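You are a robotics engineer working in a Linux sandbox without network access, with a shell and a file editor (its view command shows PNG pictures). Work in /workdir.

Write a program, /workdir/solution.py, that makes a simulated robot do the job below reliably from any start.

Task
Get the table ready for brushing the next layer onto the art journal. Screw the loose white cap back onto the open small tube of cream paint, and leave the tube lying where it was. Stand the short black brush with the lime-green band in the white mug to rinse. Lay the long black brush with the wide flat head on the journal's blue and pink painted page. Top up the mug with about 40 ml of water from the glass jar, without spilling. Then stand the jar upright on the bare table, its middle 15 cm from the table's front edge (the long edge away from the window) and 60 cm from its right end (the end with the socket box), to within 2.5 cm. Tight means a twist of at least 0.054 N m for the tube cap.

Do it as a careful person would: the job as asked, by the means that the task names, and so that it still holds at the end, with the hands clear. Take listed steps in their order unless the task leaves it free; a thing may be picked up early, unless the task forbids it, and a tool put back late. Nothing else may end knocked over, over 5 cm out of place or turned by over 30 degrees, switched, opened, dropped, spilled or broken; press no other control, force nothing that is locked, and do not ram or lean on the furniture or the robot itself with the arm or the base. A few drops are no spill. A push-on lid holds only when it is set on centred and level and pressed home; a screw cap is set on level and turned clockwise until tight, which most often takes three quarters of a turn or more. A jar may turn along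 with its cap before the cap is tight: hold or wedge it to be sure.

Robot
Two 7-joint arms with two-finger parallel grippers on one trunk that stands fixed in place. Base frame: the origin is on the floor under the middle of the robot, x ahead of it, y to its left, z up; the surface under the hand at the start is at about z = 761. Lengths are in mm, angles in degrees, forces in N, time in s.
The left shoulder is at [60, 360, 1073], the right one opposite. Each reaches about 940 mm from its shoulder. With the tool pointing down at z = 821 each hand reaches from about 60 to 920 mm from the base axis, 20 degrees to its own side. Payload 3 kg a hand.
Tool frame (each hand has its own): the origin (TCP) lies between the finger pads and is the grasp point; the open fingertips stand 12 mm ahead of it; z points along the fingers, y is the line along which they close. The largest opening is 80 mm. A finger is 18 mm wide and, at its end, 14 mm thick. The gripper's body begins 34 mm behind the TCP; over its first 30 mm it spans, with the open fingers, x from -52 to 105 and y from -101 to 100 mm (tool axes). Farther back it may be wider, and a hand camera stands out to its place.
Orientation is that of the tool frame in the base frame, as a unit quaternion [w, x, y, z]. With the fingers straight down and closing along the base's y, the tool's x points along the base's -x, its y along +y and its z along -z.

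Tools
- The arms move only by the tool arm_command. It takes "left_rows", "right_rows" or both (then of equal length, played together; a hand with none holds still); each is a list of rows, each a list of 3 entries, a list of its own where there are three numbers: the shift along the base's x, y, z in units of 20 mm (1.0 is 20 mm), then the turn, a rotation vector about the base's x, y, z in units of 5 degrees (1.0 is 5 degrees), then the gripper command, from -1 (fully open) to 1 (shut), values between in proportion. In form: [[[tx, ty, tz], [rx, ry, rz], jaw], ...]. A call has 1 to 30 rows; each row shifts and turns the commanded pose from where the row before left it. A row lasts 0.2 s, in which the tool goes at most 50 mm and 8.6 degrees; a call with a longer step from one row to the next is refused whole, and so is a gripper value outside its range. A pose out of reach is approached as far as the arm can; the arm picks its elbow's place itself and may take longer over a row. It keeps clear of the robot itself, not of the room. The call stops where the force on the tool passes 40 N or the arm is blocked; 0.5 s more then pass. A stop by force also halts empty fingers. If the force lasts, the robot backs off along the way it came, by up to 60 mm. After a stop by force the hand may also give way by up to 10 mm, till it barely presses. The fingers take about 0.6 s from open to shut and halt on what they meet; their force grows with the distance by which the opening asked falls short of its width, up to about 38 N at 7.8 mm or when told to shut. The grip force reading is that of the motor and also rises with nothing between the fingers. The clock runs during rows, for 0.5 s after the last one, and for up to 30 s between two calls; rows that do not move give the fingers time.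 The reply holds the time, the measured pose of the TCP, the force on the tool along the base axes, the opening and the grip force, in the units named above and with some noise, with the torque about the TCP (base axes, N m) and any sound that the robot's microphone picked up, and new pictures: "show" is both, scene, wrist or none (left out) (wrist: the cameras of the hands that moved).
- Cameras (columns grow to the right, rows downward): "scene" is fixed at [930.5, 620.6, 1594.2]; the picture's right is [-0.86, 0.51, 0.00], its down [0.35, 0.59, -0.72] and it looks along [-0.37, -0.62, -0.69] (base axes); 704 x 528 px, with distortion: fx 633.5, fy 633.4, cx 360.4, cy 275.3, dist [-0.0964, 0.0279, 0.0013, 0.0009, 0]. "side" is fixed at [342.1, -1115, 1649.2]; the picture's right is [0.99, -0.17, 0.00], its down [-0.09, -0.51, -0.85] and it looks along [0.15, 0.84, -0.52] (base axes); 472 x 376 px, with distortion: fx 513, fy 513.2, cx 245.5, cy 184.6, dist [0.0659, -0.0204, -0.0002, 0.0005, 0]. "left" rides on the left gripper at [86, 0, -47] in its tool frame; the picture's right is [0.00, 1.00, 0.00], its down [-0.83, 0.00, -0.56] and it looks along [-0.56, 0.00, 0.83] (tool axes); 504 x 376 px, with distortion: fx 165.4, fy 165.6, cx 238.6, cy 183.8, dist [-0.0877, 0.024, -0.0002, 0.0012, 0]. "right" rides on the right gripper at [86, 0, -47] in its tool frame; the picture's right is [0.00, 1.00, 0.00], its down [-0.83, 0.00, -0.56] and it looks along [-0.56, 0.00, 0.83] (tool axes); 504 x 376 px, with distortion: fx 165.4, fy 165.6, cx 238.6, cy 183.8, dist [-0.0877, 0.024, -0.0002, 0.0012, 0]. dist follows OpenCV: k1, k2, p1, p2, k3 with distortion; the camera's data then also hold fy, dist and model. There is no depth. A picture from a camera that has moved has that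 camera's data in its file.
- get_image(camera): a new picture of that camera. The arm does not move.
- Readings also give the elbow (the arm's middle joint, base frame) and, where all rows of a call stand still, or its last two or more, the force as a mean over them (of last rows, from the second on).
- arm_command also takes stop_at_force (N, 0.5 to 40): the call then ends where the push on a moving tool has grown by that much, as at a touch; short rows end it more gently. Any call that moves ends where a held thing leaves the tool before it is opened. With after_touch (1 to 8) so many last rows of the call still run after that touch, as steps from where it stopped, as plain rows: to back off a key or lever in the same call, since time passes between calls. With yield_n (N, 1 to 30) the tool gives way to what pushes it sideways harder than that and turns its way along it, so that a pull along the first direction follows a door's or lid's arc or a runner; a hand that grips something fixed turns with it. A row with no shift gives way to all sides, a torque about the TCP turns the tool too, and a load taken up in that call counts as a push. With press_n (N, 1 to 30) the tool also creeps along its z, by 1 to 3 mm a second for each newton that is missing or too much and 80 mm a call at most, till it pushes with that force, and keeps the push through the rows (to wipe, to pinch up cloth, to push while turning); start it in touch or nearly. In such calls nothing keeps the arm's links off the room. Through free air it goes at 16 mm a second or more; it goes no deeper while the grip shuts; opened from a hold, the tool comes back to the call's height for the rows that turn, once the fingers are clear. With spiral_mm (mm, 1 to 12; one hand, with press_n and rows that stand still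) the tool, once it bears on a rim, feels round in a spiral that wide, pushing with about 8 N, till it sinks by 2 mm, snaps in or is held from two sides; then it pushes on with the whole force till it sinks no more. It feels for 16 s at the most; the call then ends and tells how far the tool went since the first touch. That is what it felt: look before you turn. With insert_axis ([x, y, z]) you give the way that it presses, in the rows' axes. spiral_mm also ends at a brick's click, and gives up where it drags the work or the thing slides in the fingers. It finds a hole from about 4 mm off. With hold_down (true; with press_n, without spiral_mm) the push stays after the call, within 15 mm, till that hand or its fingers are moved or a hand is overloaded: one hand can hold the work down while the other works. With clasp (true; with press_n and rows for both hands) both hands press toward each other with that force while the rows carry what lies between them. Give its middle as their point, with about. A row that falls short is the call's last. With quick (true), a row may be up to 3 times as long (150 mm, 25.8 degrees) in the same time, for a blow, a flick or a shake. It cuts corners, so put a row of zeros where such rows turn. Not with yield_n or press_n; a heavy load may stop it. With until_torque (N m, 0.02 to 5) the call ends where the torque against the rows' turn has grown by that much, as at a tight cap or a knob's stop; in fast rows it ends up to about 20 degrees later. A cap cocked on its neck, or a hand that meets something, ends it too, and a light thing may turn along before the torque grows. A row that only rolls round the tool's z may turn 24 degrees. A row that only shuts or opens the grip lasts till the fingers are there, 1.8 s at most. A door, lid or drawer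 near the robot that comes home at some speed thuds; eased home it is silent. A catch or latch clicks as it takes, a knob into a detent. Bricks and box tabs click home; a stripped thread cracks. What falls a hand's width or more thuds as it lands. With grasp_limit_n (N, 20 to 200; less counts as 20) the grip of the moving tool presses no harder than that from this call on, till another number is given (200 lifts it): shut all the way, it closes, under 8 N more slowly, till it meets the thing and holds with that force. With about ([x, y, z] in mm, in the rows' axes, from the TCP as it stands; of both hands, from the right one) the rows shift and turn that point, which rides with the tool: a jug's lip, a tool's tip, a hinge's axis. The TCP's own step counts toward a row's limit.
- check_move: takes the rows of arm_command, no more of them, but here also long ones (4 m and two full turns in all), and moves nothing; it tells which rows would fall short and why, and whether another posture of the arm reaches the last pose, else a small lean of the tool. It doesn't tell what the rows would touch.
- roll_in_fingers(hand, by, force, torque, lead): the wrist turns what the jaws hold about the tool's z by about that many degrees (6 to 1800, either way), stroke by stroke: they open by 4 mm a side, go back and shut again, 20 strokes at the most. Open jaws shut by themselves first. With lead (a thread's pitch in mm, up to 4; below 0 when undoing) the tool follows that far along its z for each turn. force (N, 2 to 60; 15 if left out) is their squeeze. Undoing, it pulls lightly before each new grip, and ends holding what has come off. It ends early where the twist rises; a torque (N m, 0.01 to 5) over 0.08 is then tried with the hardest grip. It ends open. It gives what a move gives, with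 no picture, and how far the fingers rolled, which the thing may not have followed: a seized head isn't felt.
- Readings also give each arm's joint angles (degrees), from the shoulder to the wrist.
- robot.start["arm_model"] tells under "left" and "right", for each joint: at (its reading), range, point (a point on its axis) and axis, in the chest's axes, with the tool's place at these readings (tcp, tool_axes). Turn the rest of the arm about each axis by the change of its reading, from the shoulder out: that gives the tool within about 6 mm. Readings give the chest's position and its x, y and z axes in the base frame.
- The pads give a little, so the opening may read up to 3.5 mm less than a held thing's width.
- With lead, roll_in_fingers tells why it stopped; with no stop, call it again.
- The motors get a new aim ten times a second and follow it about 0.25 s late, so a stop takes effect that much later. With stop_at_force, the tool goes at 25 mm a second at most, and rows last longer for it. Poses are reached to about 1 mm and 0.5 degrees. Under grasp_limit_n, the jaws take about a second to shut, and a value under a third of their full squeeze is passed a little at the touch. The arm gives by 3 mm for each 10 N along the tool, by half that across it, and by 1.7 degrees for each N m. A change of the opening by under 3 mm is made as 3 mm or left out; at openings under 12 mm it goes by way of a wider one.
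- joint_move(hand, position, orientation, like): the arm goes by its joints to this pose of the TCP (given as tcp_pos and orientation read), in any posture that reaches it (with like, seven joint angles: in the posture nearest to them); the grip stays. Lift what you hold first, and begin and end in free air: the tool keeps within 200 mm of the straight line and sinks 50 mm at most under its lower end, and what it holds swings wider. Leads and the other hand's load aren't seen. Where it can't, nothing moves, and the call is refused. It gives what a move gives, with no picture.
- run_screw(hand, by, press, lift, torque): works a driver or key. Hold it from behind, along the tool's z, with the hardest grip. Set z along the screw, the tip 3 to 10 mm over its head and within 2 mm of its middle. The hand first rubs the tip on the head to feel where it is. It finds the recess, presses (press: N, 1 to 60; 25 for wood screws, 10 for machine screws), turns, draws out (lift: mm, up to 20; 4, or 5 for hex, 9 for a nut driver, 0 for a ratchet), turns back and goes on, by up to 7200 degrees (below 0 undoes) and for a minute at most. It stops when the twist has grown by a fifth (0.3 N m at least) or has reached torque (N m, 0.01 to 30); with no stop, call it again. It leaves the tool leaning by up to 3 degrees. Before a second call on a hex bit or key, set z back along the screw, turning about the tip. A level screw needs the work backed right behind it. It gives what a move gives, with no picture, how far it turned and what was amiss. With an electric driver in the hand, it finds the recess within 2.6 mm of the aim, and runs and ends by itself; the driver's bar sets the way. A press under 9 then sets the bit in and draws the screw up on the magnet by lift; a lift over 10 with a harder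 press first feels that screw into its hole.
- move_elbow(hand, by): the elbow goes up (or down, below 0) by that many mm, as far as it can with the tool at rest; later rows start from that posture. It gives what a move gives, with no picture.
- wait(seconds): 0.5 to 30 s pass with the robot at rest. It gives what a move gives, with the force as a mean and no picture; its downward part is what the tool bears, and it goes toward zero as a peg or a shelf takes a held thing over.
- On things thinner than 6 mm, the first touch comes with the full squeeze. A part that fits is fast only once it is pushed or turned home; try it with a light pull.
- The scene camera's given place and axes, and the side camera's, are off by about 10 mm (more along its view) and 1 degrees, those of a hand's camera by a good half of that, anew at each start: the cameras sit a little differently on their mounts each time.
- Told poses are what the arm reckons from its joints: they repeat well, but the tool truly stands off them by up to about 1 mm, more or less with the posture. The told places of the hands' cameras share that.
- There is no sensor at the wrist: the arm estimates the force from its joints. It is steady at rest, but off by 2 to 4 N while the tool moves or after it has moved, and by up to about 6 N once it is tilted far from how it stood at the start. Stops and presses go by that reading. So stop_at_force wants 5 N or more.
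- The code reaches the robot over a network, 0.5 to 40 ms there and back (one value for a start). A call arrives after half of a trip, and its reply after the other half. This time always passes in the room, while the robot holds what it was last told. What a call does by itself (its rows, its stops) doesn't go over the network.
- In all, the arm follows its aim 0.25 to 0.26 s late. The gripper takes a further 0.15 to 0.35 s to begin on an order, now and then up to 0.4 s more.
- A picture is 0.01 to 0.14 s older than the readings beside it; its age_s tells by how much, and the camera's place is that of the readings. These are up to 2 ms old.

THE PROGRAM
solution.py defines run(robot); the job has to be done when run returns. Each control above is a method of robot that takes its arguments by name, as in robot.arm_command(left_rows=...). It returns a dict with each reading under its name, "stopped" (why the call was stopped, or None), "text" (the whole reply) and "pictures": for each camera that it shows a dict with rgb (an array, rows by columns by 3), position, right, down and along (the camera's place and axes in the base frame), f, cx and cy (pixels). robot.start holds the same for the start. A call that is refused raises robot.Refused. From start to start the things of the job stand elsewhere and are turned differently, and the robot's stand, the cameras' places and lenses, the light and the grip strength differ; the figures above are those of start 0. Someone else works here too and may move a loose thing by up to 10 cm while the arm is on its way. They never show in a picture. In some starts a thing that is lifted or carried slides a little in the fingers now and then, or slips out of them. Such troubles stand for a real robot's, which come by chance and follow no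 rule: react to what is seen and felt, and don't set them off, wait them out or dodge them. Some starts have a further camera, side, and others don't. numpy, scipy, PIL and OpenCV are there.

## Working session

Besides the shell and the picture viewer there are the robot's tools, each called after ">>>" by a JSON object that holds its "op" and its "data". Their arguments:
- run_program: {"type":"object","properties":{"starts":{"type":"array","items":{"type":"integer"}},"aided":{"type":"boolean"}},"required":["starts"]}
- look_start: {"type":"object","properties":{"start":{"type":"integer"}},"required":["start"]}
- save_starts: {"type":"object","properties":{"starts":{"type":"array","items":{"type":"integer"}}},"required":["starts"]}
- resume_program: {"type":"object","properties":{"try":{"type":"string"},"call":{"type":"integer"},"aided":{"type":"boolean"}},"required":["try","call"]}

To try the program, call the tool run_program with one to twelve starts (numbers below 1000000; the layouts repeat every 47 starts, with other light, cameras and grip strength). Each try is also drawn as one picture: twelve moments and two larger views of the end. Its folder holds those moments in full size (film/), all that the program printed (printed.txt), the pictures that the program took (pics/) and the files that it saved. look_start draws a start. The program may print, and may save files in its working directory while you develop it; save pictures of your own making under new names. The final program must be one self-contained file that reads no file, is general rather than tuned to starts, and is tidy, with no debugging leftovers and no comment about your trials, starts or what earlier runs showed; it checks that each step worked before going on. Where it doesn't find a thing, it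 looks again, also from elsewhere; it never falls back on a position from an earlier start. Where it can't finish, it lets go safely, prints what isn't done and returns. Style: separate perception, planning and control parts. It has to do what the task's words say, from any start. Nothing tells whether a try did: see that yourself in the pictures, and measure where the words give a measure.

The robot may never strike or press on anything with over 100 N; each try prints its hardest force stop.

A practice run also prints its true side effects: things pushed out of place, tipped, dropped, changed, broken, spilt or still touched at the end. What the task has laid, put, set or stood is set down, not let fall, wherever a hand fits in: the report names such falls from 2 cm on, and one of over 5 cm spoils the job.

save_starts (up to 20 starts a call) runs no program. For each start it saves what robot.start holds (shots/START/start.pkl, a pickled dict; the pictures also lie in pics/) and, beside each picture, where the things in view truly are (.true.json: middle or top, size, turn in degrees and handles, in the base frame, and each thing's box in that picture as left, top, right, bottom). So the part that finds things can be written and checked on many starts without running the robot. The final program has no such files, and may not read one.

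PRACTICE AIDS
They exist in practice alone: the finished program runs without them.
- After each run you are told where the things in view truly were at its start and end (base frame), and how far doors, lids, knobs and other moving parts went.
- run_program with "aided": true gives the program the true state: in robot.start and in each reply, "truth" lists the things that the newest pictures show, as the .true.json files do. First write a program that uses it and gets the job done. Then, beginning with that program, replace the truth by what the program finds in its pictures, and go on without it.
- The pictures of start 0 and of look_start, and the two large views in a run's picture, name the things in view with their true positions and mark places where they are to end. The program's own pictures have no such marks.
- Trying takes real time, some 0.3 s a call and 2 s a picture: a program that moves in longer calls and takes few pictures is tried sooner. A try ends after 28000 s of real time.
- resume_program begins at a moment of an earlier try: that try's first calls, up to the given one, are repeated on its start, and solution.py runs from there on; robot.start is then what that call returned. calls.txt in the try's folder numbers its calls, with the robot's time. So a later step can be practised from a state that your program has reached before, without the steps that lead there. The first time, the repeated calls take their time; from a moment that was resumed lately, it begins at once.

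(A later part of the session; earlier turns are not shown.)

>>> {"op": "run_program", "data": {"starts": [47,48,49,50,51,52,57,58], "aided": true}}

```text
start 47: the program ran to its end; ended at 504 s after 309 calls; force stops 0; side effects: none; picture: runs/034_start47/film.png
truly, at the start (base frame, mm): small cream paint tube middle [430.0, 180.0, 772.0], turned -90.0 degrees; lime-banded brush middle [638.0, 29.0, 766.0], turned 1.0 degrees; rinsing mug middle [902.0, 108.0, 810.0], turned -10.0 degrees; wide flat brush middle [841.0, -218.0, 767.0], turned 156.0 degrees; art journal middle [667.0, 122.0, 766.0], turned -89.0 degrees; water jar middle [872.0, -33.0, 825.0], turned 26.0 degrees; table front top [345.0, 100.0, 760.0], turned -90.0 degrees; pink grid ruler middle [524.0, 229.0, 762.0], turned -91.0 degrees; ribbon offcut middle [573.0, 371.0, 762.0], its own corners [[555.0, 388.0, 762.0], [579.0, 349.0, 762.0], [591.0, 355.0, 762.0], [568.0, 393.0, 762.0]], 100% lying open; cream paint dab middle [589.0, -62.0, 765.0], slid to -0.0 (shut 0.0, open 1.0); clip lever middle [670.0, 201.0, 777.0], turned to -1.5 degrees (shut -31.0, open 30.0); peach paint dab middle [615.0, -68.0, 765.0], slid to -0.0 (shut 0.0, open 1.0); bulldog clip middle [669.0, 210.0, 769.0], turned -89.0 degrees; pink paint dab middle [636.0, -71.0, 765.0], slid to -0.0 (shut 0.0, open 1.0); large pink paint tube middle [682.0, 287.0, 774.0], turned -82.0 degrees; red paint dab middle [663.0, -71.0, 765.0], slid to -0.0 (shut 0.0, open 1.0)
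truly, at the end (base frame, mm): small cream paint tube middle [430.0, 180.0, 772.0], turned -90.0 degrees; lime-banded brush middle [638.0, 29.0, 766.0], turned 1.0 degrees; rinsing mug middle [902.0, 108.0, 810.0], turned -10.0 degrees; wide flat brush middle [841.0, -218.0, 767.0], turned 156.0 degrees; art journal middle [667.0, 122.0, 766.0], turned -89.0 degrees; water jar middle [373.0, -147.0, 824.0], turned 5.0 degrees; table front top [345.0, 100.0, 760.0], turned -90.0 degrees; white canvas board middle [562.0, 630.0, 761.0], turned -87.0 degrees; ribbon offcut middle [573.0, 371.0, 762.0], its own corners [[555.0, 388.0, 762.0], [579.0, 349.0, 762.0], [591.0, 355.0, 762.0], [568.0, 393.0, 762.0]], 100% lying open
truly, parts that move: cream paint dab slides from 0 (shut) to 1 (open) mm: -0 at the start, -0 to -0 on the way, -0 at the end; clip lever turns from -31 (shut) to 30 (open) degrees: -1.5 at the start, -31 to -1.5 on the way, -1.5 at the end; peach paint dab slides from 0 (shut) to 1 (open) mm: -0 at the start, -0 to -0 on the way, -0 at the end; pink paint dab slides from 0 (shut) to 1 (open) mm: -0 at the start, -0 to -0 on the way, -0 at the end; red paint dab slides from 0 (shut) to 1 (open) mm: -0 at the start, -0 to -0 on the way, -0 at the end; painted page turns from 0 (shut) to 180 (open) degrees: -0 at the start, -0 to -0 on the way, -0 at the end; lime-banded brush bristles turns from -45 (shut) to 45 (open) degrees: 0.1 at the start, 0.1 to 0.1 on the way, 0.1 at the end; wide flat brush bristles turns from -45 (shut) to 45 (open) degrees: 0.1 at the start, 0.1 to 0.1 on the way, 0.1 at the end
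  dbg owed 40.0 183.3 0.0
ask 40.0 model 27.9 [-10.   -4.5   2.5   7.7   7.7   7.7   7.7   7.7   7.7   2.5  -4.5 -10. ]
  dbg owed 9.5 152.7 0.0
ask 12.0 model 12.0 [-10.   -4.5   2.5   6.4   6.4   6.4   2.5  -4.5 -10. ]
trouble: the jar has swivelled between the pads
  dbg moved jar Spot(x=np.float64(372.0), y=np.float64(-146.0), yaw=0.0) Spot(x=362.3, y=-140.0, yaw=0.0) 0.12 0.35
  dbg owed 11.2 154.4 0.0
ask 12.0 model 12.1 [-10.   -4.5   2.5   6.4   6.4   6.4   2.5  -4.5 -10. ]
  dbg owed -2.4 140.8 0.0
cpu 82

start 48: the program ran to its end; ended at 193 s after 133 calls; force stops 0; side effects: none; picture: runs/034_start48/film.png
truly, at the start (base frame, mm): small cream paint tube middle [480.0, 130.0, 772.0], turned -90.0 degrees; lime-banded brush middle [688.0, -21.0, 766.0], turned 1.0 degrees; rinsing mug middle [910.0, -97.0, 810.0], turned 40.0 degrees; wide flat brush middle [602.0, -293.0, 767.0], turned 15.0 degrees; art journal middle [717.0, 72.0, 766.0], turned -89.0 degrees; water jar middle [866.0, -231.0, 825.0], turned -159.0 degrees; table front top [395.0, 50.0, 760.0], turned -90.0 degrees; clip lever middle [720.0, 151.0, 777.0], turned to -1.5 degrees (shut -31.0, open 30.0); pink grid ruler middle [574.0, 179.0, 762.0], turned -91.0 degrees; bulldog clip middle [719.0, 160.0, 769.0], turned -89.0 degrees; painted page middle [717.0, 72.0, 771.0], turned to -0.0 degrees (shut 0.0, open 180.0); large pink paint tube middle [732.0, 237.0, 774.0], turned -82.0 degrees; tube cap middle [793.0, 208.0, 779.0], turned 100.0 degrees; large peach paint tube middle [736.0, 290.0, 774.0], turned -90.0 degrees; ribbon offcut middle [623.0, 321.0, 762.0], its own corners [[605.0, 338.0, 762.0], [629.0, 299.0, 762.0], [641.0, 304.0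, 762.0], [618.0, 343.0, 762.0]], 100% lying open; nozzle cap middle [824.0, 250.0, 783.0], turned -82.0 degrees
truly, at the end (base frame, mm): small cream paint tube middle [480.0, 130.0, 772.0], turned -90.0 degrees; lime-banded brush middle [688.0, -21.0, 766.0], turned 1.0 degrees; rinsing mug middle [910.0, -97.0, 810.0], turned 40.0 degrees; wide flat brush middle [602.0, -293.0, 767.0], turned 15.0 degrees; art journal middle [717.0, 72.0, 766.0], turned -89.0 degrees; water jar middle [418.0, -193.0, 824.0], turned -83.0 degrees; table front top [395.0, 50.0, 760.0], turned -90.0 degrees; white canvas board middle [612.0, 580.0, 761.0], turned -87.0 degrees
truly, parts that move: clip lever turns from -31 (shut) to 30 (open) degrees: -1.5 at the start, -31 to -1.5 on the way, -31 at the end; painted page turns from 0 (shut) to 180 (open) degrees: -0 at the start, -0 to -0 on the way, -0 at the end; cream paint dab slides from 0 (shut) to 1 (open) mm: -0 at the start, -0 to -0 on the way, -0 at the end; lime-banded brush bristles turns from -45 (shut) to 45 (open) degrees: 0.1 at the start, 0.1 to 0.1 on the way, 0.1 at the end; peach paint dab slides from 0 (shut) to 1 (open) mm: -0 at the start, -0 to -0 on the way, -0 at the end; pink paint dab slides from 0 (shut) to 1 (open) mm: -0 at the start, -0 to -0 on the way, -0 at the end; wide flat brush bristles turns from -45 (shut) to 45 (open) degrees: 0.1 at the start, 0.1 to 0.1 on the way, 0.1 at the end; red paint dab slides from 0 (shut) to 1 (open) mm: -0 at the start, -0 to -0 on the way, -0 at the end
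  dbg owed 40.0 251.1 0.0
ask 40.0 model 28.0 [-10.   -4.5   2.5   8.5   8.5   8.5   8.5   8.5   8.5   2.5  -4.5 -10. ]
  dbg owed -0.7 210.4 0.0
cpu 26

start 49: the program ran to its end; ended at 332 s after 198 calls; force stops 0; side effects: none; picture: runs/034_start49/film.png
truly, at the start (base frame, mm): small cream paint tube middle [430.0, 130.0, 772.0], turned -90.0 degrees; lime-banded brush middle [638.0, -21.0, 766.0], turned 1.0 degrees; rinsing mug middle [874.0, -20.0, 810.0], turned -89.0 degrees; wide flat brush middle [534.0, -259.0, 767.0], turned 52.0 degrees; art journal middle [667.0, 72.0, 766.0], turned -89.0 degrees; water jar middle [689.0, -269.0, 825.0], turned 54.0 degrees; table front top [345.0, 50.0, 760.0], turned -90.0 degrees; heat tool switch middle [736.0, -421.0, 816.0], slid to 0.0 (shut 0.0, open 12.0); heat tool middle [742.0, -421.0, 786.0], turned 2.0 degrees; wide flat brush bristles middle [606.0, -169.0, 766.0], turned to 0.1 degrees (shut -45.0, open 45.0); clip lever middle [670.0, 151.0, 777.0], turned to -1.5 degrees (shut -31.0, open 30.0); bulldog clip middle [669.0, 160.0, 769.0], turned -89.0 degrees; large pink paint tube middle [682.0, 237.0, 774.0], turned -82.0 degrees; tube cap middle [743.0, 208.0, 779.0], turned 100.0 degrees; pink paint dab middle [636.0, -121.0, 765.0], slid to -0.0 (shut 0.0, open 1.0); peach paint dab middle [615.0, -118.0, 765.0], slid to -0.0 (shut 0.0, open 1.0)
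truly, at the end (base frame, mm): small cream paint tube middle [430.0, 130.0, 772.0], turned -90.0 degrees; lime-banded brush middle [638.0, -21.0, 766.0], turned 1.0 degrees; rinsing mug middle [874.0, -20.0, 810.0], turned -89.0 degrees; wide flat brush middle [534.0, -259.0, 767.0], turned 52.0 degrees; art journal middle [667.0, 72.0, 766.0], turned -89.0 degrees; water jar middle [372.0, -196.0, 824.0], turned 39.0 degrees; table front top [345.0, 50.0, 760.0], turned -90.0 degrees; white canvas board middle [562.0, 580.0, 761.0], turned -87.0 degrees
truly, parts that move: heat tool switch slides from 0 (shut) to 12 (open) mm: 0 at the start, 0 to 0 on the way, 0 at the end; wide flat brush bristles turns from -45 (shut) to 45 (open) degrees: 0.1 at the start, 0.1 to 0.1 on the way, 0.1 at the end; clip lever turns from -31 (shut) to 30 (open) degrees: -1.5 at the start, -1.5 to -1.5 on the way, -1.5 at the end; pink paint dab slides from 0 (shut) to 1 (open) mm: -0 at the start, -0 to -0 on the way, -0 at the end; peach paint dab slides from 0 (shut) to 1 (open) mm: -0 at the start, -0 to -0 on the way, -0 at the end; painted page turns from 0 (shut) to 180 (open) degrees: -0 at the start, -0 to -0 on the way, -0 at the end; lime-banded brush bristles turns from -45 (shut) to 45 (open) degrees: 0.1 at the start, 0.1 to 0.1 on the way, 0.1 at the end; cream paint dab slides from 0 (shut) to 1 (open) mm: -0 at the start, -0 to -0 on the way, -0 at the end
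  dbg owed 40.0 190.1 0.0
ask 40.0 model 28.2 [-10.   -4.5   2.5   7.7   7.7   7.7   7.7   7.7   7.7   2.5  -4.5 -10. ]
  dbg owed 6.1 156.1 0.0
ask 12.0 model 12.1 [-10.   -4.5   2.5   6.4   6.4   6.4   2.5  -4.5 -10. ]
  dbg owed -7.5 142.5 0.0
cpu 82

start 50: the program ran to its end; ended at 324 s after 199 calls; force stops 0; side effects: none; picture: runs/034_start50/film.png
truly, at the start (base frame, mm): small cream paint tube middle [430.0, 180.0, 772.0], turned -90.0 degrees; lime-banded brush middle [791.0, -189.0, 766.0], turned 97.0 degrees; rinsing mug middle [911.0, 21.0, 810.0], turned -87.0 degrees; wide flat brush middle [613.0, -136.0, 767.0], turned 6.0 degrees; art journal middle [667.0, 122.0, 766.0], turned -89.0 degrees; water jar middle [908.0, -140.0, 825.0], turned 104.0 degrees; table front top [345.0, 100.0, 760.0], turned -90.0 degrees; pink grid ruler middle [524.0, 229.0, 762.0], turned -91.0 degrees; clip lever middle [670.0, 201.0, 777.0], turned to -1.5 degrees (shut -31.0, open 30.0); bulldog clip middle [669.0, 210.0, 769.0], turned -89.0 degrees; cream paint dab middle [589.0, -62.0, 765.0], slid to -0.0 (shut 0.0, open 1.0); peach paint dab middle [615.0, -68.0, 765.0], slid to -0.0 (shut 0.0, open 1.0); large pink paint tube middle [682.0, 287.0, 774.0], turned -82.0 degrees; ribbon offcut middle [573.0, 371.0, 762.0], its own corners [[555.0, 388.0, 762.0], [579.0, 349.0, 762.0], [591.0, 355.0, 762.0], [568.0, 393.0, 762.0]], 100% lying open; painted page middle [667.0, 122.0, 771.0], turned to -0.0 degrees (shut 0.0, open 180.0); pink paint dab middle [636.0, -71.0, 765.0], slid to -0.0 (shut 0.0, open 1.0)
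truly, at the end (base frame, mm): small cream paint tube middle [430.0, 180.0, 772.0], turned -90.0 degrees; lime-banded brush middle [791.0, -189.0, 766.0], turned 97.0 degrees; rinsing mug middle [911.0, 21.0, 810.0], turned -87.0 degrees; wide flat brush middle [613.0, -136.0, 767.0], turned 6.0 degrees; art journal middle [667.0, 122.0, 766.0], turned -89.0 degrees; water jar middle [371.0, -140.0, 824.0], turned 167.0 degrees; table front top [345.0, 100.0, 760.0], turned -90.0 degrees; white canvas board middle [562.0, 630.0, 761.0], turned -87.0 degrees; ribbon offcut middle [573.0, 371.0, 762.0], its own corners [[555.0, 388.0, 762.0], [579.0, 349.0, 762.0], [591.0, 355.0, 762.0], [568.0, 393.0, 762.0]], 100% lying open
truly, parts that move: clip lever turns from -31 (shut) to 30 (open) degrees: -1.5 at the start, -31 to -1.5 on the way, -31 at the end; cream paint dab slides from 0 (shut) to 1 (open) mm: -0 at the start, -0 to -0 on the way, -0 at the end; peach paint dab slides from 0 (shut) to 1 (open) mm: -0 at the start, -0 to -0 on the way, -0 at the end; painted page turns from 0 (shut) to 180 (open) degrees: -0 at the start, -0 to -0 on the way, -0 at the end; pink paint dab slides from 0 (shut) to 1 (open) mm: -0 at the start, -0 to -0 on the way, -0 at the end; red paint dab slides from 0 (shut) to 1 (open) mm: -0 at the start, -0 to -0 on the way, -0 at the end; wide flat brush bristles turns from -45 (shut) to 45 (open) degrees: 0.1 at the start, 0.1 to 0.1 on the way, 0.1 at the end; heat tool switch slides from 0 (shut) to 12 (open) mm: 0 at the start, 0 to 0 on the way, 0 at the end
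  dbg owed 40.0 181.6 0.0
ask 40.0 model 27.9 [-10.   -4.5   2.5   7.7   7.7   7.7   7.7   7.7   7.7   2.5  -4.5 -10. ]
  dbg owed 6.1 147.6 0.0
ask 12.0 model 11.8 [-10.   -4.5   2.5   6.4   6.4   6.4   2.5  -4.5 -10. ]
  dbg owed -10.9 130.7 0.0
cpu 76

start 51: the program ran to its end; ended at 211 s after 135 calls; force stops 0; side effects: none; picture: runs/034_start51/film.png
truly, at the start (base frame, mm): small cream paint tube middle [430.0, 180.0, 772.0], turned -90.0 degrees; lime-banded brush middle [638.0, 29.0, 766.0], turned 1.0 degrees; rinsing mug middle [882.0, 26.0, 810.0], turned 77.0 degrees; wide flat brush middle [872.0, -191.0, 767.0], turned 162.0 degrees; art journal middle [667.0, 122.0, 766.0], turned -89.0 degrees; water jar middle [638.0, -153.0, 825.0], turned 85.0 degrees; table front top [345.0, 100.0, 760.0], turned -90.0 degrees; large pink paint tube middle [682.0, 287.0, 774.0], turned -82.0 degrees; clip lever middle [670.0, 201.0, 777.0], turned to -1.5 degrees (shut -31.0, open 30.0); large peach paint tube middle [686.0, 340.0, 774.0], turned -90.0 degrees; tube cap middle [743.0, 258.0, 779.0], turned 100.0 degrees; bulldog clip middle [669.0, 210.0, 769.0], turned -89.0 degrees; nozzle cap middle [774.0, 300.0, 783.0], turned -82.0 degrees; ribbon offcut middle [573.0, 371.0, 762.0], its own corners [[555.0, 388.0, 762.0], [579.0, 349.0, 762.0], [591.0, 355.0, 762.0], [568.0, 393.0, 762.0]], 100% lying open; pink grid ruler middle [524.0, 229.0, 762.0], turned -91.0 degrees; nozzle cap middle [780.0, 340.0, 783.0], turned -90.0 degrees
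truly, at the end (base frame, mm): small cream paint tube middle [430.0, 180.0, 772.0], turned -90.0 degrees; lime-banded brush middle [638.0, 29.0, 766.0], turned 1.0 degrees; rinsing mug middle [882.0, 26.0, 810.0], turned 77.0 degrees; wide flat brush middle [872.0, -191.0, 767.0], turned 162.0 degrees; art journal middle [667.0, 122.0, 766.0], turned -89.0 degrees; water jar middle [371.0, -146.0, 824.0], turned 40.0 degrees; table front top [345.0, 100.0, 760.0], turned -90.0 degrees; white canvas board middle [562.0, 630.0, 761.0], turned -87.0 degrees; ribbon offcut middle [573.0, 371.0, 762.0], its own corners [[555.0, 388.0, 762.0], [579.0, 349.0, 762.0], [591.0, 355.0, 762.0], [568.0, 393.0, 762.0]], 100% lying open
truly, parts that move: clip lever turns from -31 (shut) to 30 (open) degrees: -1.5 at the start, -1.5 to -1.5 on the way, -1.5 at the end; painted page turns from 0 (shut) to 180 (open) degrees: -0 at the start, -0 to -0 on the way, -0 at the end; cream paint dab slides from 0 (shut) to 1 (open) mm: -0 at the start, -0 to -0 on the way, -0 at the end; lime-banded brush bristles turns from -45 (shut) to 45 (open) degrees: 0.1 at the start, 0.1 to 0.1 on the way, 0.1 at the end; peach paint dab slides from 0 (shut) to 1 (open) mm: -0 at the start, -0 to -0 on the way, -0 at the end; pink paint dab slides from 0 (shut) to 1 (open) mm: -0 at the start, -0 to -0 on the way, -0 at the end; red paint dab slides from 0 (shut) to 1 (open) mm: -0 at the start, -0 to -0 on the way, -0 at the end; heat tool switch slides from 0 (shut) to 12 (open) mm: 0 at the start, 0 to 0 on the way, 0 at the end
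  dbg owed 40.0 190.1 0.0
ask 40.0 model 28.2 [-10.   -4.5   2.5   7.7   7.7   7.7   7.7   7.7   7.7   2.5  -4.5 -10. ]
  dbg owed 4.4 154.4 0.0
cpu 32

start 52: the program ran to its end; ended at 482 s after 308 calls; force stops 0; side effects: none; picture: runs/034_start52/film.png
truly, at the start (base frame, mm): small cream paint tube middle [430.0, 180.0, 772.0], turned -90.0 degrees; lime-banded brush middle [638.0, 29.0, 766.0], turned 1.0 degrees; rinsing mug middle [912.0, 39.0, 810.0], turned 85.0 degrees; wide flat brush middle [751.0, -228.0, 767.0], turned 153.0 degrees; art journal middle [667.0, 122.0, 766.0], turned -89.0 degrees; water jar middle [843.0, -72.0, 825.0], turned -10.0 degrees; table front top [345.0, 100.0, 760.0], turned -90.0 degrees; pink grid ruler middle [524.0, 229.0, 762.0], turned -91.0 degrees; wide flat brush bristles middle [649.0, -176.0, 766.0], turned to 0.1 degrees (shut -45.0, open 45.0); heat tool switch middle [736.0, -371.0, 816.0], slid to 0.0 (shut 0.0, open 12.0); pink paint dab middle [636.0, -71.0, 765.0], slid to -0.0 (shut 0.0, open 1.0); peach paint dab middle [615.0, -68.0, 765.0], slid to -0.0 (shut 0.0, open 1.0); clip lever middle [670.0, 201.0, 777.0], turned to -1.5 degrees (shut -31.0, open 30.0); red paint dab middle [663.0, -71.0, 765.0], slid to -0.0 (shut 0.0, open 1.0); cream paint dab middle [589.0, -62.0, 765.0], slid to -0.0 (shut 0.0, open 1.0); ribbon offcut middle [573.0, 371.0, 762.0], its own corners [[555.0, 388.0, 762.0], [579.0, 349.0, 762.0], [591.0, 355.0, 762.0], [568.0, 393.0, 762.0]], 100% lying open
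truly, at the end (base frame, mm): small cream paint tube middle [430.0, 180.0, 772.0], turned -90.0 degrees; lime-banded brush middle [638.0, 29.0, 766.0], turned 1.0 degrees; rinsing mug middle [912.0, 39.0, 810.0], turned 85.0 degrees; wide flat brush middle [751.0, -228.0, 767.0], turned 153.0 degrees; art journal middle [667.0, 122.0, 766.0], turned -89.0 degrees; water jar middle [376.0, -144.0, 824.0], turned -41.0 degrees; table front top [345.0, 100.0, 760.0], turned -90.0 degrees; white canvas board middle [562.0, 630.0, 761.0], turned -87.0 degrees; ribbon offcut middle [573.0, 371.0, 762.0], its own corners [[555.0, 388.0, 762.0], [579.0, 349.0, 762.0], [591.0, 355.0, 762.0], [568.0, 393.0, 762.0]], 100% lying open
truly, parts that move: wide flat brush bristles turns from -45 (shut) to 45 (open) degrees: 0.1 at the start, 0.1 to 0.1 on the way, 0.1 at the end; heat tool switch slides from 0 (shut) to 12 (open) mm: 0 at the start, 0 to 0 on the way, 0 at the end; pink paint dab slides from 0 (shut) to 1 (open) mm: -0 at the start, -0 to -0 on the way, -0 at the end; peach paint dab slides from 0 (shut) to 1 (open) mm: -0 at the start, -0 to -0 on the way, -0 at the end; clip lever turns from -31 (shut) to 30 (open) degrees: -1.5 at the start, -31 to -1.5 on the way, -31 at the end; red paint dab slides from 0 (shut) to 1 (open) mm: -0 at the start, -0 to -0 on the way, -0 at the end; cream paint dab slides from 0 (shut) to 1 (open) mm: -0 at the start, -0 to -0 on the way, -0 at the end; painted page turns from 0 (shut) to 180 (open) degrees: -0 at the start, -0 to -0 on the way, -0 at the end
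  dbg owed 40.0 207.0 0.0
ask 40.0 model 27.7 [-10.   -4.5   2.5   7.6   7.6   7.6   7.6   7.6   7.6   2.5  -4.5 -10. ]
  dbg owed 7.8 174.8 0.0
ask 12.0 model 11.9 [-10.   -4.5   2.5   6.2   6.2   6.2   2.5  -4.5 -10. ]
trouble: the jar has swivelled between the pads
  dbg owed 9.5 176.5 0.0
ask 12.0 model 12.0 [-10.   -4.5   2.5   6.2   6.2   6.2   2.5  -4.5 -10. ]
  dbg owed -5.8 161.2 0.0
cpu 67

start 57: the program ran to its end; ended at 321 s after 198 calls; force stops 0; side effects: none; picture: runs/034_start57/film.png
truly, at the start (base frame, mm): small cream paint tube middle [480.0, 130.0, 772.0], turned -90.0 degrees; lime-banded brush middle [688.0, -21.0, 766.0], turned 1.0 degrees; rinsing mug middle [883.0, -45.0, 810.0], turned -100.0 degrees; wide flat brush middle [776.0, -218.0, 767.0], turned -170.0 degrees; art journal middle [717.0, 72.0, 766.0], turned -89.0 degrees; water jar middle [952.0, -262.0, 825.0], turned 91.0 degrees; table front top [395.0, 50.0, 760.0], turned -90.0 degrees; wide flat brush bristles middle [663.0, -238.0, 766.0], turned to 0.1 degrees (shut -45.0, open 45.0); pink grid ruler middle [574.0, 179.0, 762.0], turned -91.0 degrees; cream paint dab middle [639.0, -112.0, 765.0], slid to -0.0 (shut 0.0, open 1.0); tube cap middle [450.0, -10.0, 769.0], turned -90.0 degrees; peach paint dab middle [665.0, -118.0, 765.0], slid to -0.0 (shut 0.0, open 1.0); clip lever middle [720.0, 151.0, 777.0], turned to -1.5 degrees (shut -31.0, open 30.0); pink paint dab middle [686.0, -121.0, 765.0], slid to -0.0 (shut 0.0, open 1.0); painted page middle [717.0, 72.0, 771.0], turned to -0.0 degrees (shut 0.0, open 180.0); bulldog clip middle [719.0, 160.0, 769.0], turned -89.0 degrees
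truly, at the end (base frame, mm): small cream paint tube middle [480.0, 130.0, 772.0], turned -90.0 degrees; lime-banded brush middle [688.0, -21.0, 766.0], turned 1.0 degrees; rinsing mug middle [883.0, -45.0, 810.0], turned -100.0 degrees; wide flat brush middle [776.0, -218.0, 767.0], turned -170.0 degrees; art journal middle [717.0, 72.0, 766.0], turned -89.0 degrees; water jar middle [424.0, -190.0, 824.0], turned 50.0 degrees; table front top [395.0, 50.0, 760.0], turned -90.0 degrees; white canvas board middle [612.0, 580.0, 761.0], turned -87.0 degrees
truly, parts that move: wide flat brush bristles turns from -45 (shut) to 45 (open) degrees: 0.1 at the start, 0.1 to 0.1 on the way, 0.1 at the end; cream paint dab slides from 0 (shut) to 1 (open) mm: -0 at the start, -0 to -0 on the way, -0 at the end; peach paint dab slides from 0 (shut) to 1 (open) mm: -0 at the start, -0 to -0 on the way, -0 at the end; clip lever turns from -31 (shut) to 30 (open) degrees: -1.5 at the start, -31 to -1.5 on the way, -1.5 at the end; pink paint dab slides from 0 (shut) to 1 (open) mm: -0 at the start, -0 to -0 on the way, -0 at the end; painted page turns from 0 (shut) to 180 (open) degrees: -0 at the start, -0 to -0 on the way, -0 at the end; lime-banded brush bristles turns from -45 (shut) to 45 (open) degrees: 0.1 at the start, 0.1 to 0.1 on the way, 0.1 at the end; red paint dab slides from 0 (shut) to 1 (open) mm: -0 at the start, -0 to -0 on the way, -0 at the end
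  dbg owed 40.0 176.5 0.0
ask 40.0 model 28.2 [-10.   -4.5   2.5   7.8   7.8   7.8   7.8   7.8   7.8   2.5  -4.5 -10. ]
  dbg owed 7.8 144.2 0.0
ask 12.0 model 12.0 [-10.   -4.5   2.5   6.5   6.5   6.5   2.5  -4.5 -10. ]
  dbg owed -5.8 130.7 0.0
cpu 75

start 58: the program ran to its end; ended at 821 s after 498 calls; force stops 0; side effects: none; picture: runs/034_start58/film.png
truly, at the start (base frame, mm): small cream paint tube middle [430.0, 80.0, 772.0], turned -90.0 degrees; lime-banded brush middle [866.0, -156.0, 766.0], turned -175.0 degrees; rinsing mug middle [915.0, -24.0, 810.0], turned -179.0 degrees; wide flat brush middle [624.0, -295.0, 767.0], turned 23.0 degrees; art journal middle [667.0, 22.0, 766.0], turned -89.0 degrees; water jar middle [818.0, -267.0, 825.0], turned 16.0 degrees; table front top [345.0, 0.0, 760.0], turned -90.0 degrees; heat tool switch middle [736.0, -471.0, 816.0], slid to 0.0 (shut 0.0, open 12.0); heat tool middle [742.0, -470.0, 786.0], turned 2.0 degrees; wide flat brush bristles middle [730.0, -251.0, 766.0], turned to 0.1 degrees (shut -45.0, open 45.0); peach paint dab middle [615.0, -168.0, 765.0], slid to -0.0 (shut 0.0, open 1.0); cream paint dab middle [589.0, -162.0, 765.0], slid to -0.0 (shut 0.0, open 1.0); pink paint dab middle [636.0, -171.0, 765.0], slid to -0.0 (shut 0.0, open 1.0); red paint dab middle [663.0, -171.0, 765.0], slid to -0.0 (shut 0.0, open 1.0); paint palette middle [659.0, -156.0, 762.0], turned -92.0 degrees; pink grid ruler middle [524.0, 129.0, 762.0], turned -91.0 degrees
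truly, at the end (base frame, mm): small cream paint tube middle [430.0, 80.0, 772.0], turned -90.0 degrees; lime-banded brush middle [866.0, -156.0, 766.0], turned -175.0 degrees; rinsing mug middle [914.0, -20.0, 810.0], turned 177.0 degrees; wide flat brush middle [624.0, -295.0, 767.0], turned 23.0 degrees; art journal middle [667.0, 22.0, 766.0], turned -89.0 degrees; water jar middle [373.0, -246.0, 824.0], turned -6.0 degrees; table front top [345.0, 0.0, 760.0], turned -90.0 degrees; white canvas board middle [562.0, 530.0, 761.0], turned -87.0 degrees; large white paint tube middle [578.0, 666.0, 773.0], turned -91.0 degrees
truly, parts that move: heat tool switch slides from 0 (shut) to 12 (open) mm: 0 at the start, 0 to 0 on the way, 0 at the end; wide flat brush bristles turns from -45 (shut) to 45 (open) degrees: 0.1 at the start, 0.1 to 0.1 on the way, 0.1 at the end; peach paint dab slides from 0 (shut) to 1 (open) mm: -0 at the start, -0 to -0 on the way, -0 at the end; cream paint dab slides from 0 (shut) to 1 (open) mm: -0 at the start, -0 to -0 on the way, -0 at the end; pink paint dab slides from 0 (shut) to 1 (open) mm: -0 at the start, -0 to -0 on the way, -0 at the end; red paint dab slides from 0 (shut) to 1 (open) mm: -0 at the start, -0 to -0 on the way, -0 at the end; clip lever turns from -31 (shut) to 30 (open) degrees: -1.5 at the start, -31 to -1.5 on the way, -31 at the end; painted page turns from 0 (shut) to 180 (open) degrees: -0 at the start, -0 to -0 on the way, -0 at the end
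  dbg owed 40.0 196.8 0.0
ask 40.0 model 27.7 [-10.   -4.5   2.5   7.6   7.6   7.6   7.6   7.6   7.6   2.5  -4.5 -10. ]
  dbg owed 7.8 164.6 0.0
ask 12.0 model 12.1 [-10.   -4.5   2.5   6.3   6.3   6.3   2.5  -4.5 -10. ]
trouble: the jar has swivelled between the pads
  dbg owed 7.8 164.6 0.0
ask 12.0 model 12.1 [-10.   -4.5   2.5   6.3   6.3   6.3   2.5  -4.5 -10. ]
trouble: the jar has swivelled between the pads
  dbg owed 7.8 164.6 0.0
ask 12.0 model 12.1 [-10.   -4.5   2.5   6.3   6.3   6.3   2.5  -4.5 -10. ]
  dbg owed -9.2 147.6 0.0
cpu 139
```

```bash
cd /workdir; grep -H "pour\|trouble\|STOP\|SOUND" runs/034_*/dbg.txt | cut -c1-150; sed -n '/^def jar_grips/,/^def jar_volume/p' src/p3_planning.py
```

```text
runs/034_start47/dbg.txt:93   dbg pour right 37.3 [1.8 0.4 0. ]
runs/034_start47/dbg.txt:159   dbg pour left 33.2 [-0.8  5.1  2.5]
runs/034_start47/dbg.txt:161 trouble: the jar has swivelled between the pads
runs/034_start47/dbg.txt:268   dbg pour left 36.9 [-0.5  0.4  0.5]
runs/034_start48/dbg.txt:91   dbg pour right 37.1 [ 1.3 -0.2 -0.7]
runs/034_start49/dbg.txt:92   dbg pour left 32.6 [ 0.9 -1.6 -0.7]
runs/034_start49/dbg.txt:157   dbg pour left 32.6 [-0.4 -1.2  1. ]
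runs/034_start50/dbg.txt:91   dbg pour right 33.0 [ 2.2 -0.1 -0.7]
runs/034_start50/dbg.txt:158   dbg pour left 31.9 [-1.7 -2.5  2.5]
runs/034_start51/dbg.txt:93   dbg pour right 28.8 [-0.1  0.1  1.2]
runs/034_start52/dbg.txt:92   dbg pour left 36.5 [0.5 1.1 1.5]
runs/034_start52/dbg.txt:158   dbg pour left 35.9 [-1.2 -0.6  1.4]
runs/034_start52/dbg.txt:160 trouble: the jar has swivelled between the pads
runs/034_start52/dbg.txt:267   dbg pour left 36.2 [-1.1 -0.2  0.3]
runs/034_start57/dbg.txt:91   dbg pour right 33.7 [ 1.4 -1.1 -0.7]
runs/034_start57/dbg.txt:157   dbg pour left 33.0 [-0.6  0.   0.5]
runs/034_start58/dbg.txt:91   dbg pour right 26.6 [0.4 1.4 0.4]
runs/034_start58/dbg.txt:157   dbg pour left 24.1 [ 5.7 -6.6 30.1]
runs/034_start58/dbg.txt:159 trouble: the jar has swivelled between the pads
runs/034_start58/dbg.txt:307   dbg pour left 25.8 [-0.7  3.   3.6]
runs/034_start58/dbg.txt:309 trouble: the jar has swivelled between the pads
runs/034_start58/dbg.txt:457   dbg pour left 27.0 [0.2 1.2 2.3]
def jar_grips(yaw, pitch):
    """Tool poses on the jar's body with the camera on top, in the frame of the jar's base."""
    short = 4.0 + (90 - pitch) / 7
    return pose(UP * JAR_GRIP_HEIGHT - np.asarray(short)[..., None] * heading(yaw), tool_axes(yaw, pitch, 180))


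def tipped_jar(scene, direction, tilt, in_jar, aside, back=14.0, least=20.0):
    """Tool poses that hold the jar's lip over the mug, as low as hand and jar can go.

    The jar's x axis points the way that it tips; in_jar is the tool's pose in the jar's frame.
    """
    lean = turn([0, 1, 0], tilt)
    offset = np.stack(np.broadcast_arrays(-back, aside, 0.0), -1)
    tipped = pose(offset - lean @ JAR_LIP, lean)
    height = least
    for points in (carried(tipped, JAR_SHELL), carried(tipped @ in_jar, POURING_HAND)):
        over_mug = np.linalg.norm(points[..., :2], axis=-1) < MUG_RADIUS + 6
        height = np.maximum(height, 7 - np.where(over_mug, points[..., 2], np.inf).min(-1))
    return pose(scene.things["mug"].point(TABLE + MUG_HEIGHT + height), turn(UP, direction)) @ tipped @ in_jar


def pouring_options(arm, scene):
    """Ways to take the jar from the side and tip it over the mug by rolling the hand."""
    jar, mug = (scene.things[name].point(TABLE) for name in ("jar", "mug"))
    pitch, way, slant, oblique, aside = combinations(
        [76.0, 83, 90], [-1.0, 1], [0.0, -15, 15, -30, 30, -45, 45, -60, 60, -75, 75], [0.0, 15, 30], [0.0, 12])
    direction = yaw_of(mug - arm.shoulder) + slant + way * (90 - oblique)
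    in_jar, sideways = jar_grips(-way * (90 - oblique), pitch), way * aside
    tipped = {"leaning": tipped_jar(scene, direction, 0 * pitch + LEANING_TILT, in_jar, sideways, **LEANING)}
    for name, tilt in POURING_TILTS.items():
        tipped[name] = tipped_jar(scene, direction, 0 * pitch + tilt, in_jar, sideways)
    fall = carried(tipped["flowing"] @ np.linalg.inv(in_jar), JAR_LIP[None])[:, 0, 2] - TABLE - MUG_HEIGHT
    cost = np.abs(slant) / 90 + oblique / 60 + aside / 20 + (fall - 20) / 15
    index, swerve, lift = combinations(np.arange(len(cost)), [0.0, -20, 20, -40, 40, -60, 60, -85, 85], JAR_LIFTS)
    grips = shifted(jar_grips(yaw_of(jar - arm.shoulder) + swerve, pitch[index]), jar)
    forward, lifts = heading(yaw_of(grips[:, :3, 2])), lift[:, None] * UP
    near = shifted(grips, UP * 15 - 52 * forward)
    beside = pose(mug - 120 * heading(direction), turn(UP, direction)) @ in_jar
    poses = {"entry": overhead(arm, near, TABLE + TRAVEL_HEIGHT), "above": shifted(near, UP * 95 - 10 * forward),
             "near": near, "final": grips, "lifted": shifted(grips, lifts), "beside": shifted(beside[index], lifts)}
    return Options(arm, poses | entries(tipped, index), cost[index] + np.abs(swerve) / 60 + lift / 100, 80, "peak",
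                   carried(np.linalg.inv(in_jar), JAR_SHELL)[index], ("lifted", "beside", *tipped),
                   entries({"direction": direction, "aside": sideways, "held": in_jar}, index),
                   twists=(0.0, 180.0), drifts=(-10.0, 10.0))


def with_jar_setting(arms, scene, routes, last):
    return with_sequel(routes, lambda route: posture_kind(route, last),
                       lambda route: plan_jar_setting(arms[route.side], scene, route.poses[last], route.postures[last],
                                                      route.notes["held"], scene.jar_goal))


def pouring_routes(arms, scene, relief, **search):
    return [route for arm in arms.values() for route in feasible_routes(pouring_options(arm, scene), relief, **search)]


def plan_pouring(arms, scene):
    return with_jar_setting(arms, scene, pouring_routes(arms, scene, Relief(scene, ["jar"]), batches=8, size=120), "beside")


def plan_look_into_jar(arms, scene):
    """Brings a hand's camera straight over the jar's mouth."""
    eye, routes = scene.things["jar"].point(TABLE + JAR_HEIGHT + PEERING_HEIGHT), []
    for arm in arms.values():
        swerve, pitch = combinations(np.arange(-180.0, 180, 30), [0.0, 15, 30])
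        axes = tool_axes(yaw_of(eye - arm.shoulder) + swerve, pitch, 180)
        finals = pose(eye - axes @ CAMERA_ON_TOOL, axes)
        routes.append(feasible_routes(Options(arm, descent(arm, finals, shifted(finals, UP * 30)), np.abs(pitch - 15) / 50, 80, "final"),
                                      Relief(scene)))
    return cheapest(routes)


def fetching_routes(arms, scene, relief):
    """Ways to take a hemmed-in jar from above by its neck, to carry it to where it can be taken from the side."""
    jar, routes = scene.things["jar"].point(TABLE), []
    for arm in arms.values():
        swerve, pitch, lift = combinations(np.arange(-90.0, 91, 30), [20.0, 35, 50], JAR_LIFTS)
        axes = tool_axes(yaw_of(jar - arm.shoulder) + swerve, pitch)
        in_jar, grips = pose(UP * JAR_NECK_GRIP_HEIGHT, axes), pose(jar + UP * JAR_NECK_GRIP_HEIGHT, axes)
        poses = descent(arm, grips, shifted(grips, UP * 45)) | {"lifted": shifted(grips, UP * lift[:, None])}
        routes += feasible_routes(Options(arm, poses, np.abs(swerve) / 90 + lift / 100, 80, "final", notes={"held": in_jar}), relief)
    return routes


def plan_jar_fetching(arms, scene):
    return with_jar_setting(arms, scene, fetching_routes(arms, scene, Relief(scene, ["jar"])), "lifted")


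def leaning_costs(scene, routes, count):
    """For each side to which the brush may lean in the mug, the cost of the best jar route that it leaves open."""
    rods = rod_points(leaning_brush(scene, *combinations(np.arange(count) * 360.0 / count, [30.0, 38.0])))[:, 14::3]
    costs = np.full(count, 30.0)
    for route in sorted(routes, key=lambda route: route.cost):
        if route.cost > min(costs.max(), costs.min() + 4):
            break
        hand_and_jar = np.vstack([POURING_HAND, carried(np.linalg.inv(route.notes["held"]), JAR_SHELL)])
        swept = carried(np.array(list(route.poses.values())), hand_and_jar).reshape(-1, 3)
        gap = cKDTree(swept[swept[:, 2] < TABLE + 220]).query(rods)[0].reshape(count, -1).min(1)
        costs = np.minimum(costs, route.cost + ((55 - gap).clip(0) / 10) ** 2)
    return costs - costs.min()


def rate_leaning_sides(arms, scene, count=12):
    relief = Relief(scene, ["jar", "short brush"])
    routes = pouring_routes(arms, scene, relief, size=300)
    if routes:
        return leaning_costs(scene, routes, count)
    fetched = replace(scene, things=scene.things | {"jar": scene.jar_goal})
    return (leaning_costs(scene, fetching_routes(arms, scene, relief), count)
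            + leaning_costs(scene, pouring_routes(arms, fetched, relief, size=300), count))


def backed_off(grips):
    return shifted(grips, UP * 15 - 52 * grips[..., :3, 2])


def plan_jar_setting(arm, scene, start, posture, in_jar, goal):
    """Carries the jar from where the hand is to the goal, upright and as low as it can."""
    yaw, bow, lift = combinations(np.arange(-180.0, 180, 15), [0.0, -120, 120], JAR_LIFTS)
    jar = start @ np.linalg.inv(in_jar)
    level = pose(jar[:3, 3] * [1, 1, 0] + UP * (TABLE + lift)[:, None], turn(UP, yaw_of(jar[:3, 0]))) @ in_jar
    finals = pose(goal.point(TABLE), turn(UP, yaw)) @ in_jar
    above = shifted(finals, UP * lift[:, None])
    midway = shifted(between(level, above, 0.5), bow[:, None] * unit(np.cross(UP, goal.point(0.0) - jar[:3, 3])))
    clear = backed_off(finals)
    poses = {"start": np.tile(start, (len(yaw), 1, 1)), "level": level, "midway": midway, "above": above, "final": finals,
             "clear": clear, "away": shifted(clear, UP * 95)}
    cost = np.linalg.norm(difference(level, finals)[1], axis=1) / 180 + np.abs(bow) / 200 + lift / 100
    load = np.tile(carried(np.linalg.inv(in_jar), JAR_SHELL), (len(yaw), 1, 1))
    options = Options(arm, poses, cost, 80, "final", load, ("level", "midway", "above", "final"))
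    return cheapest([feasible_routes(options, Relief(scene, ["jar"]), posture, size=72)])


def jar_volume(tilt, surface):
```

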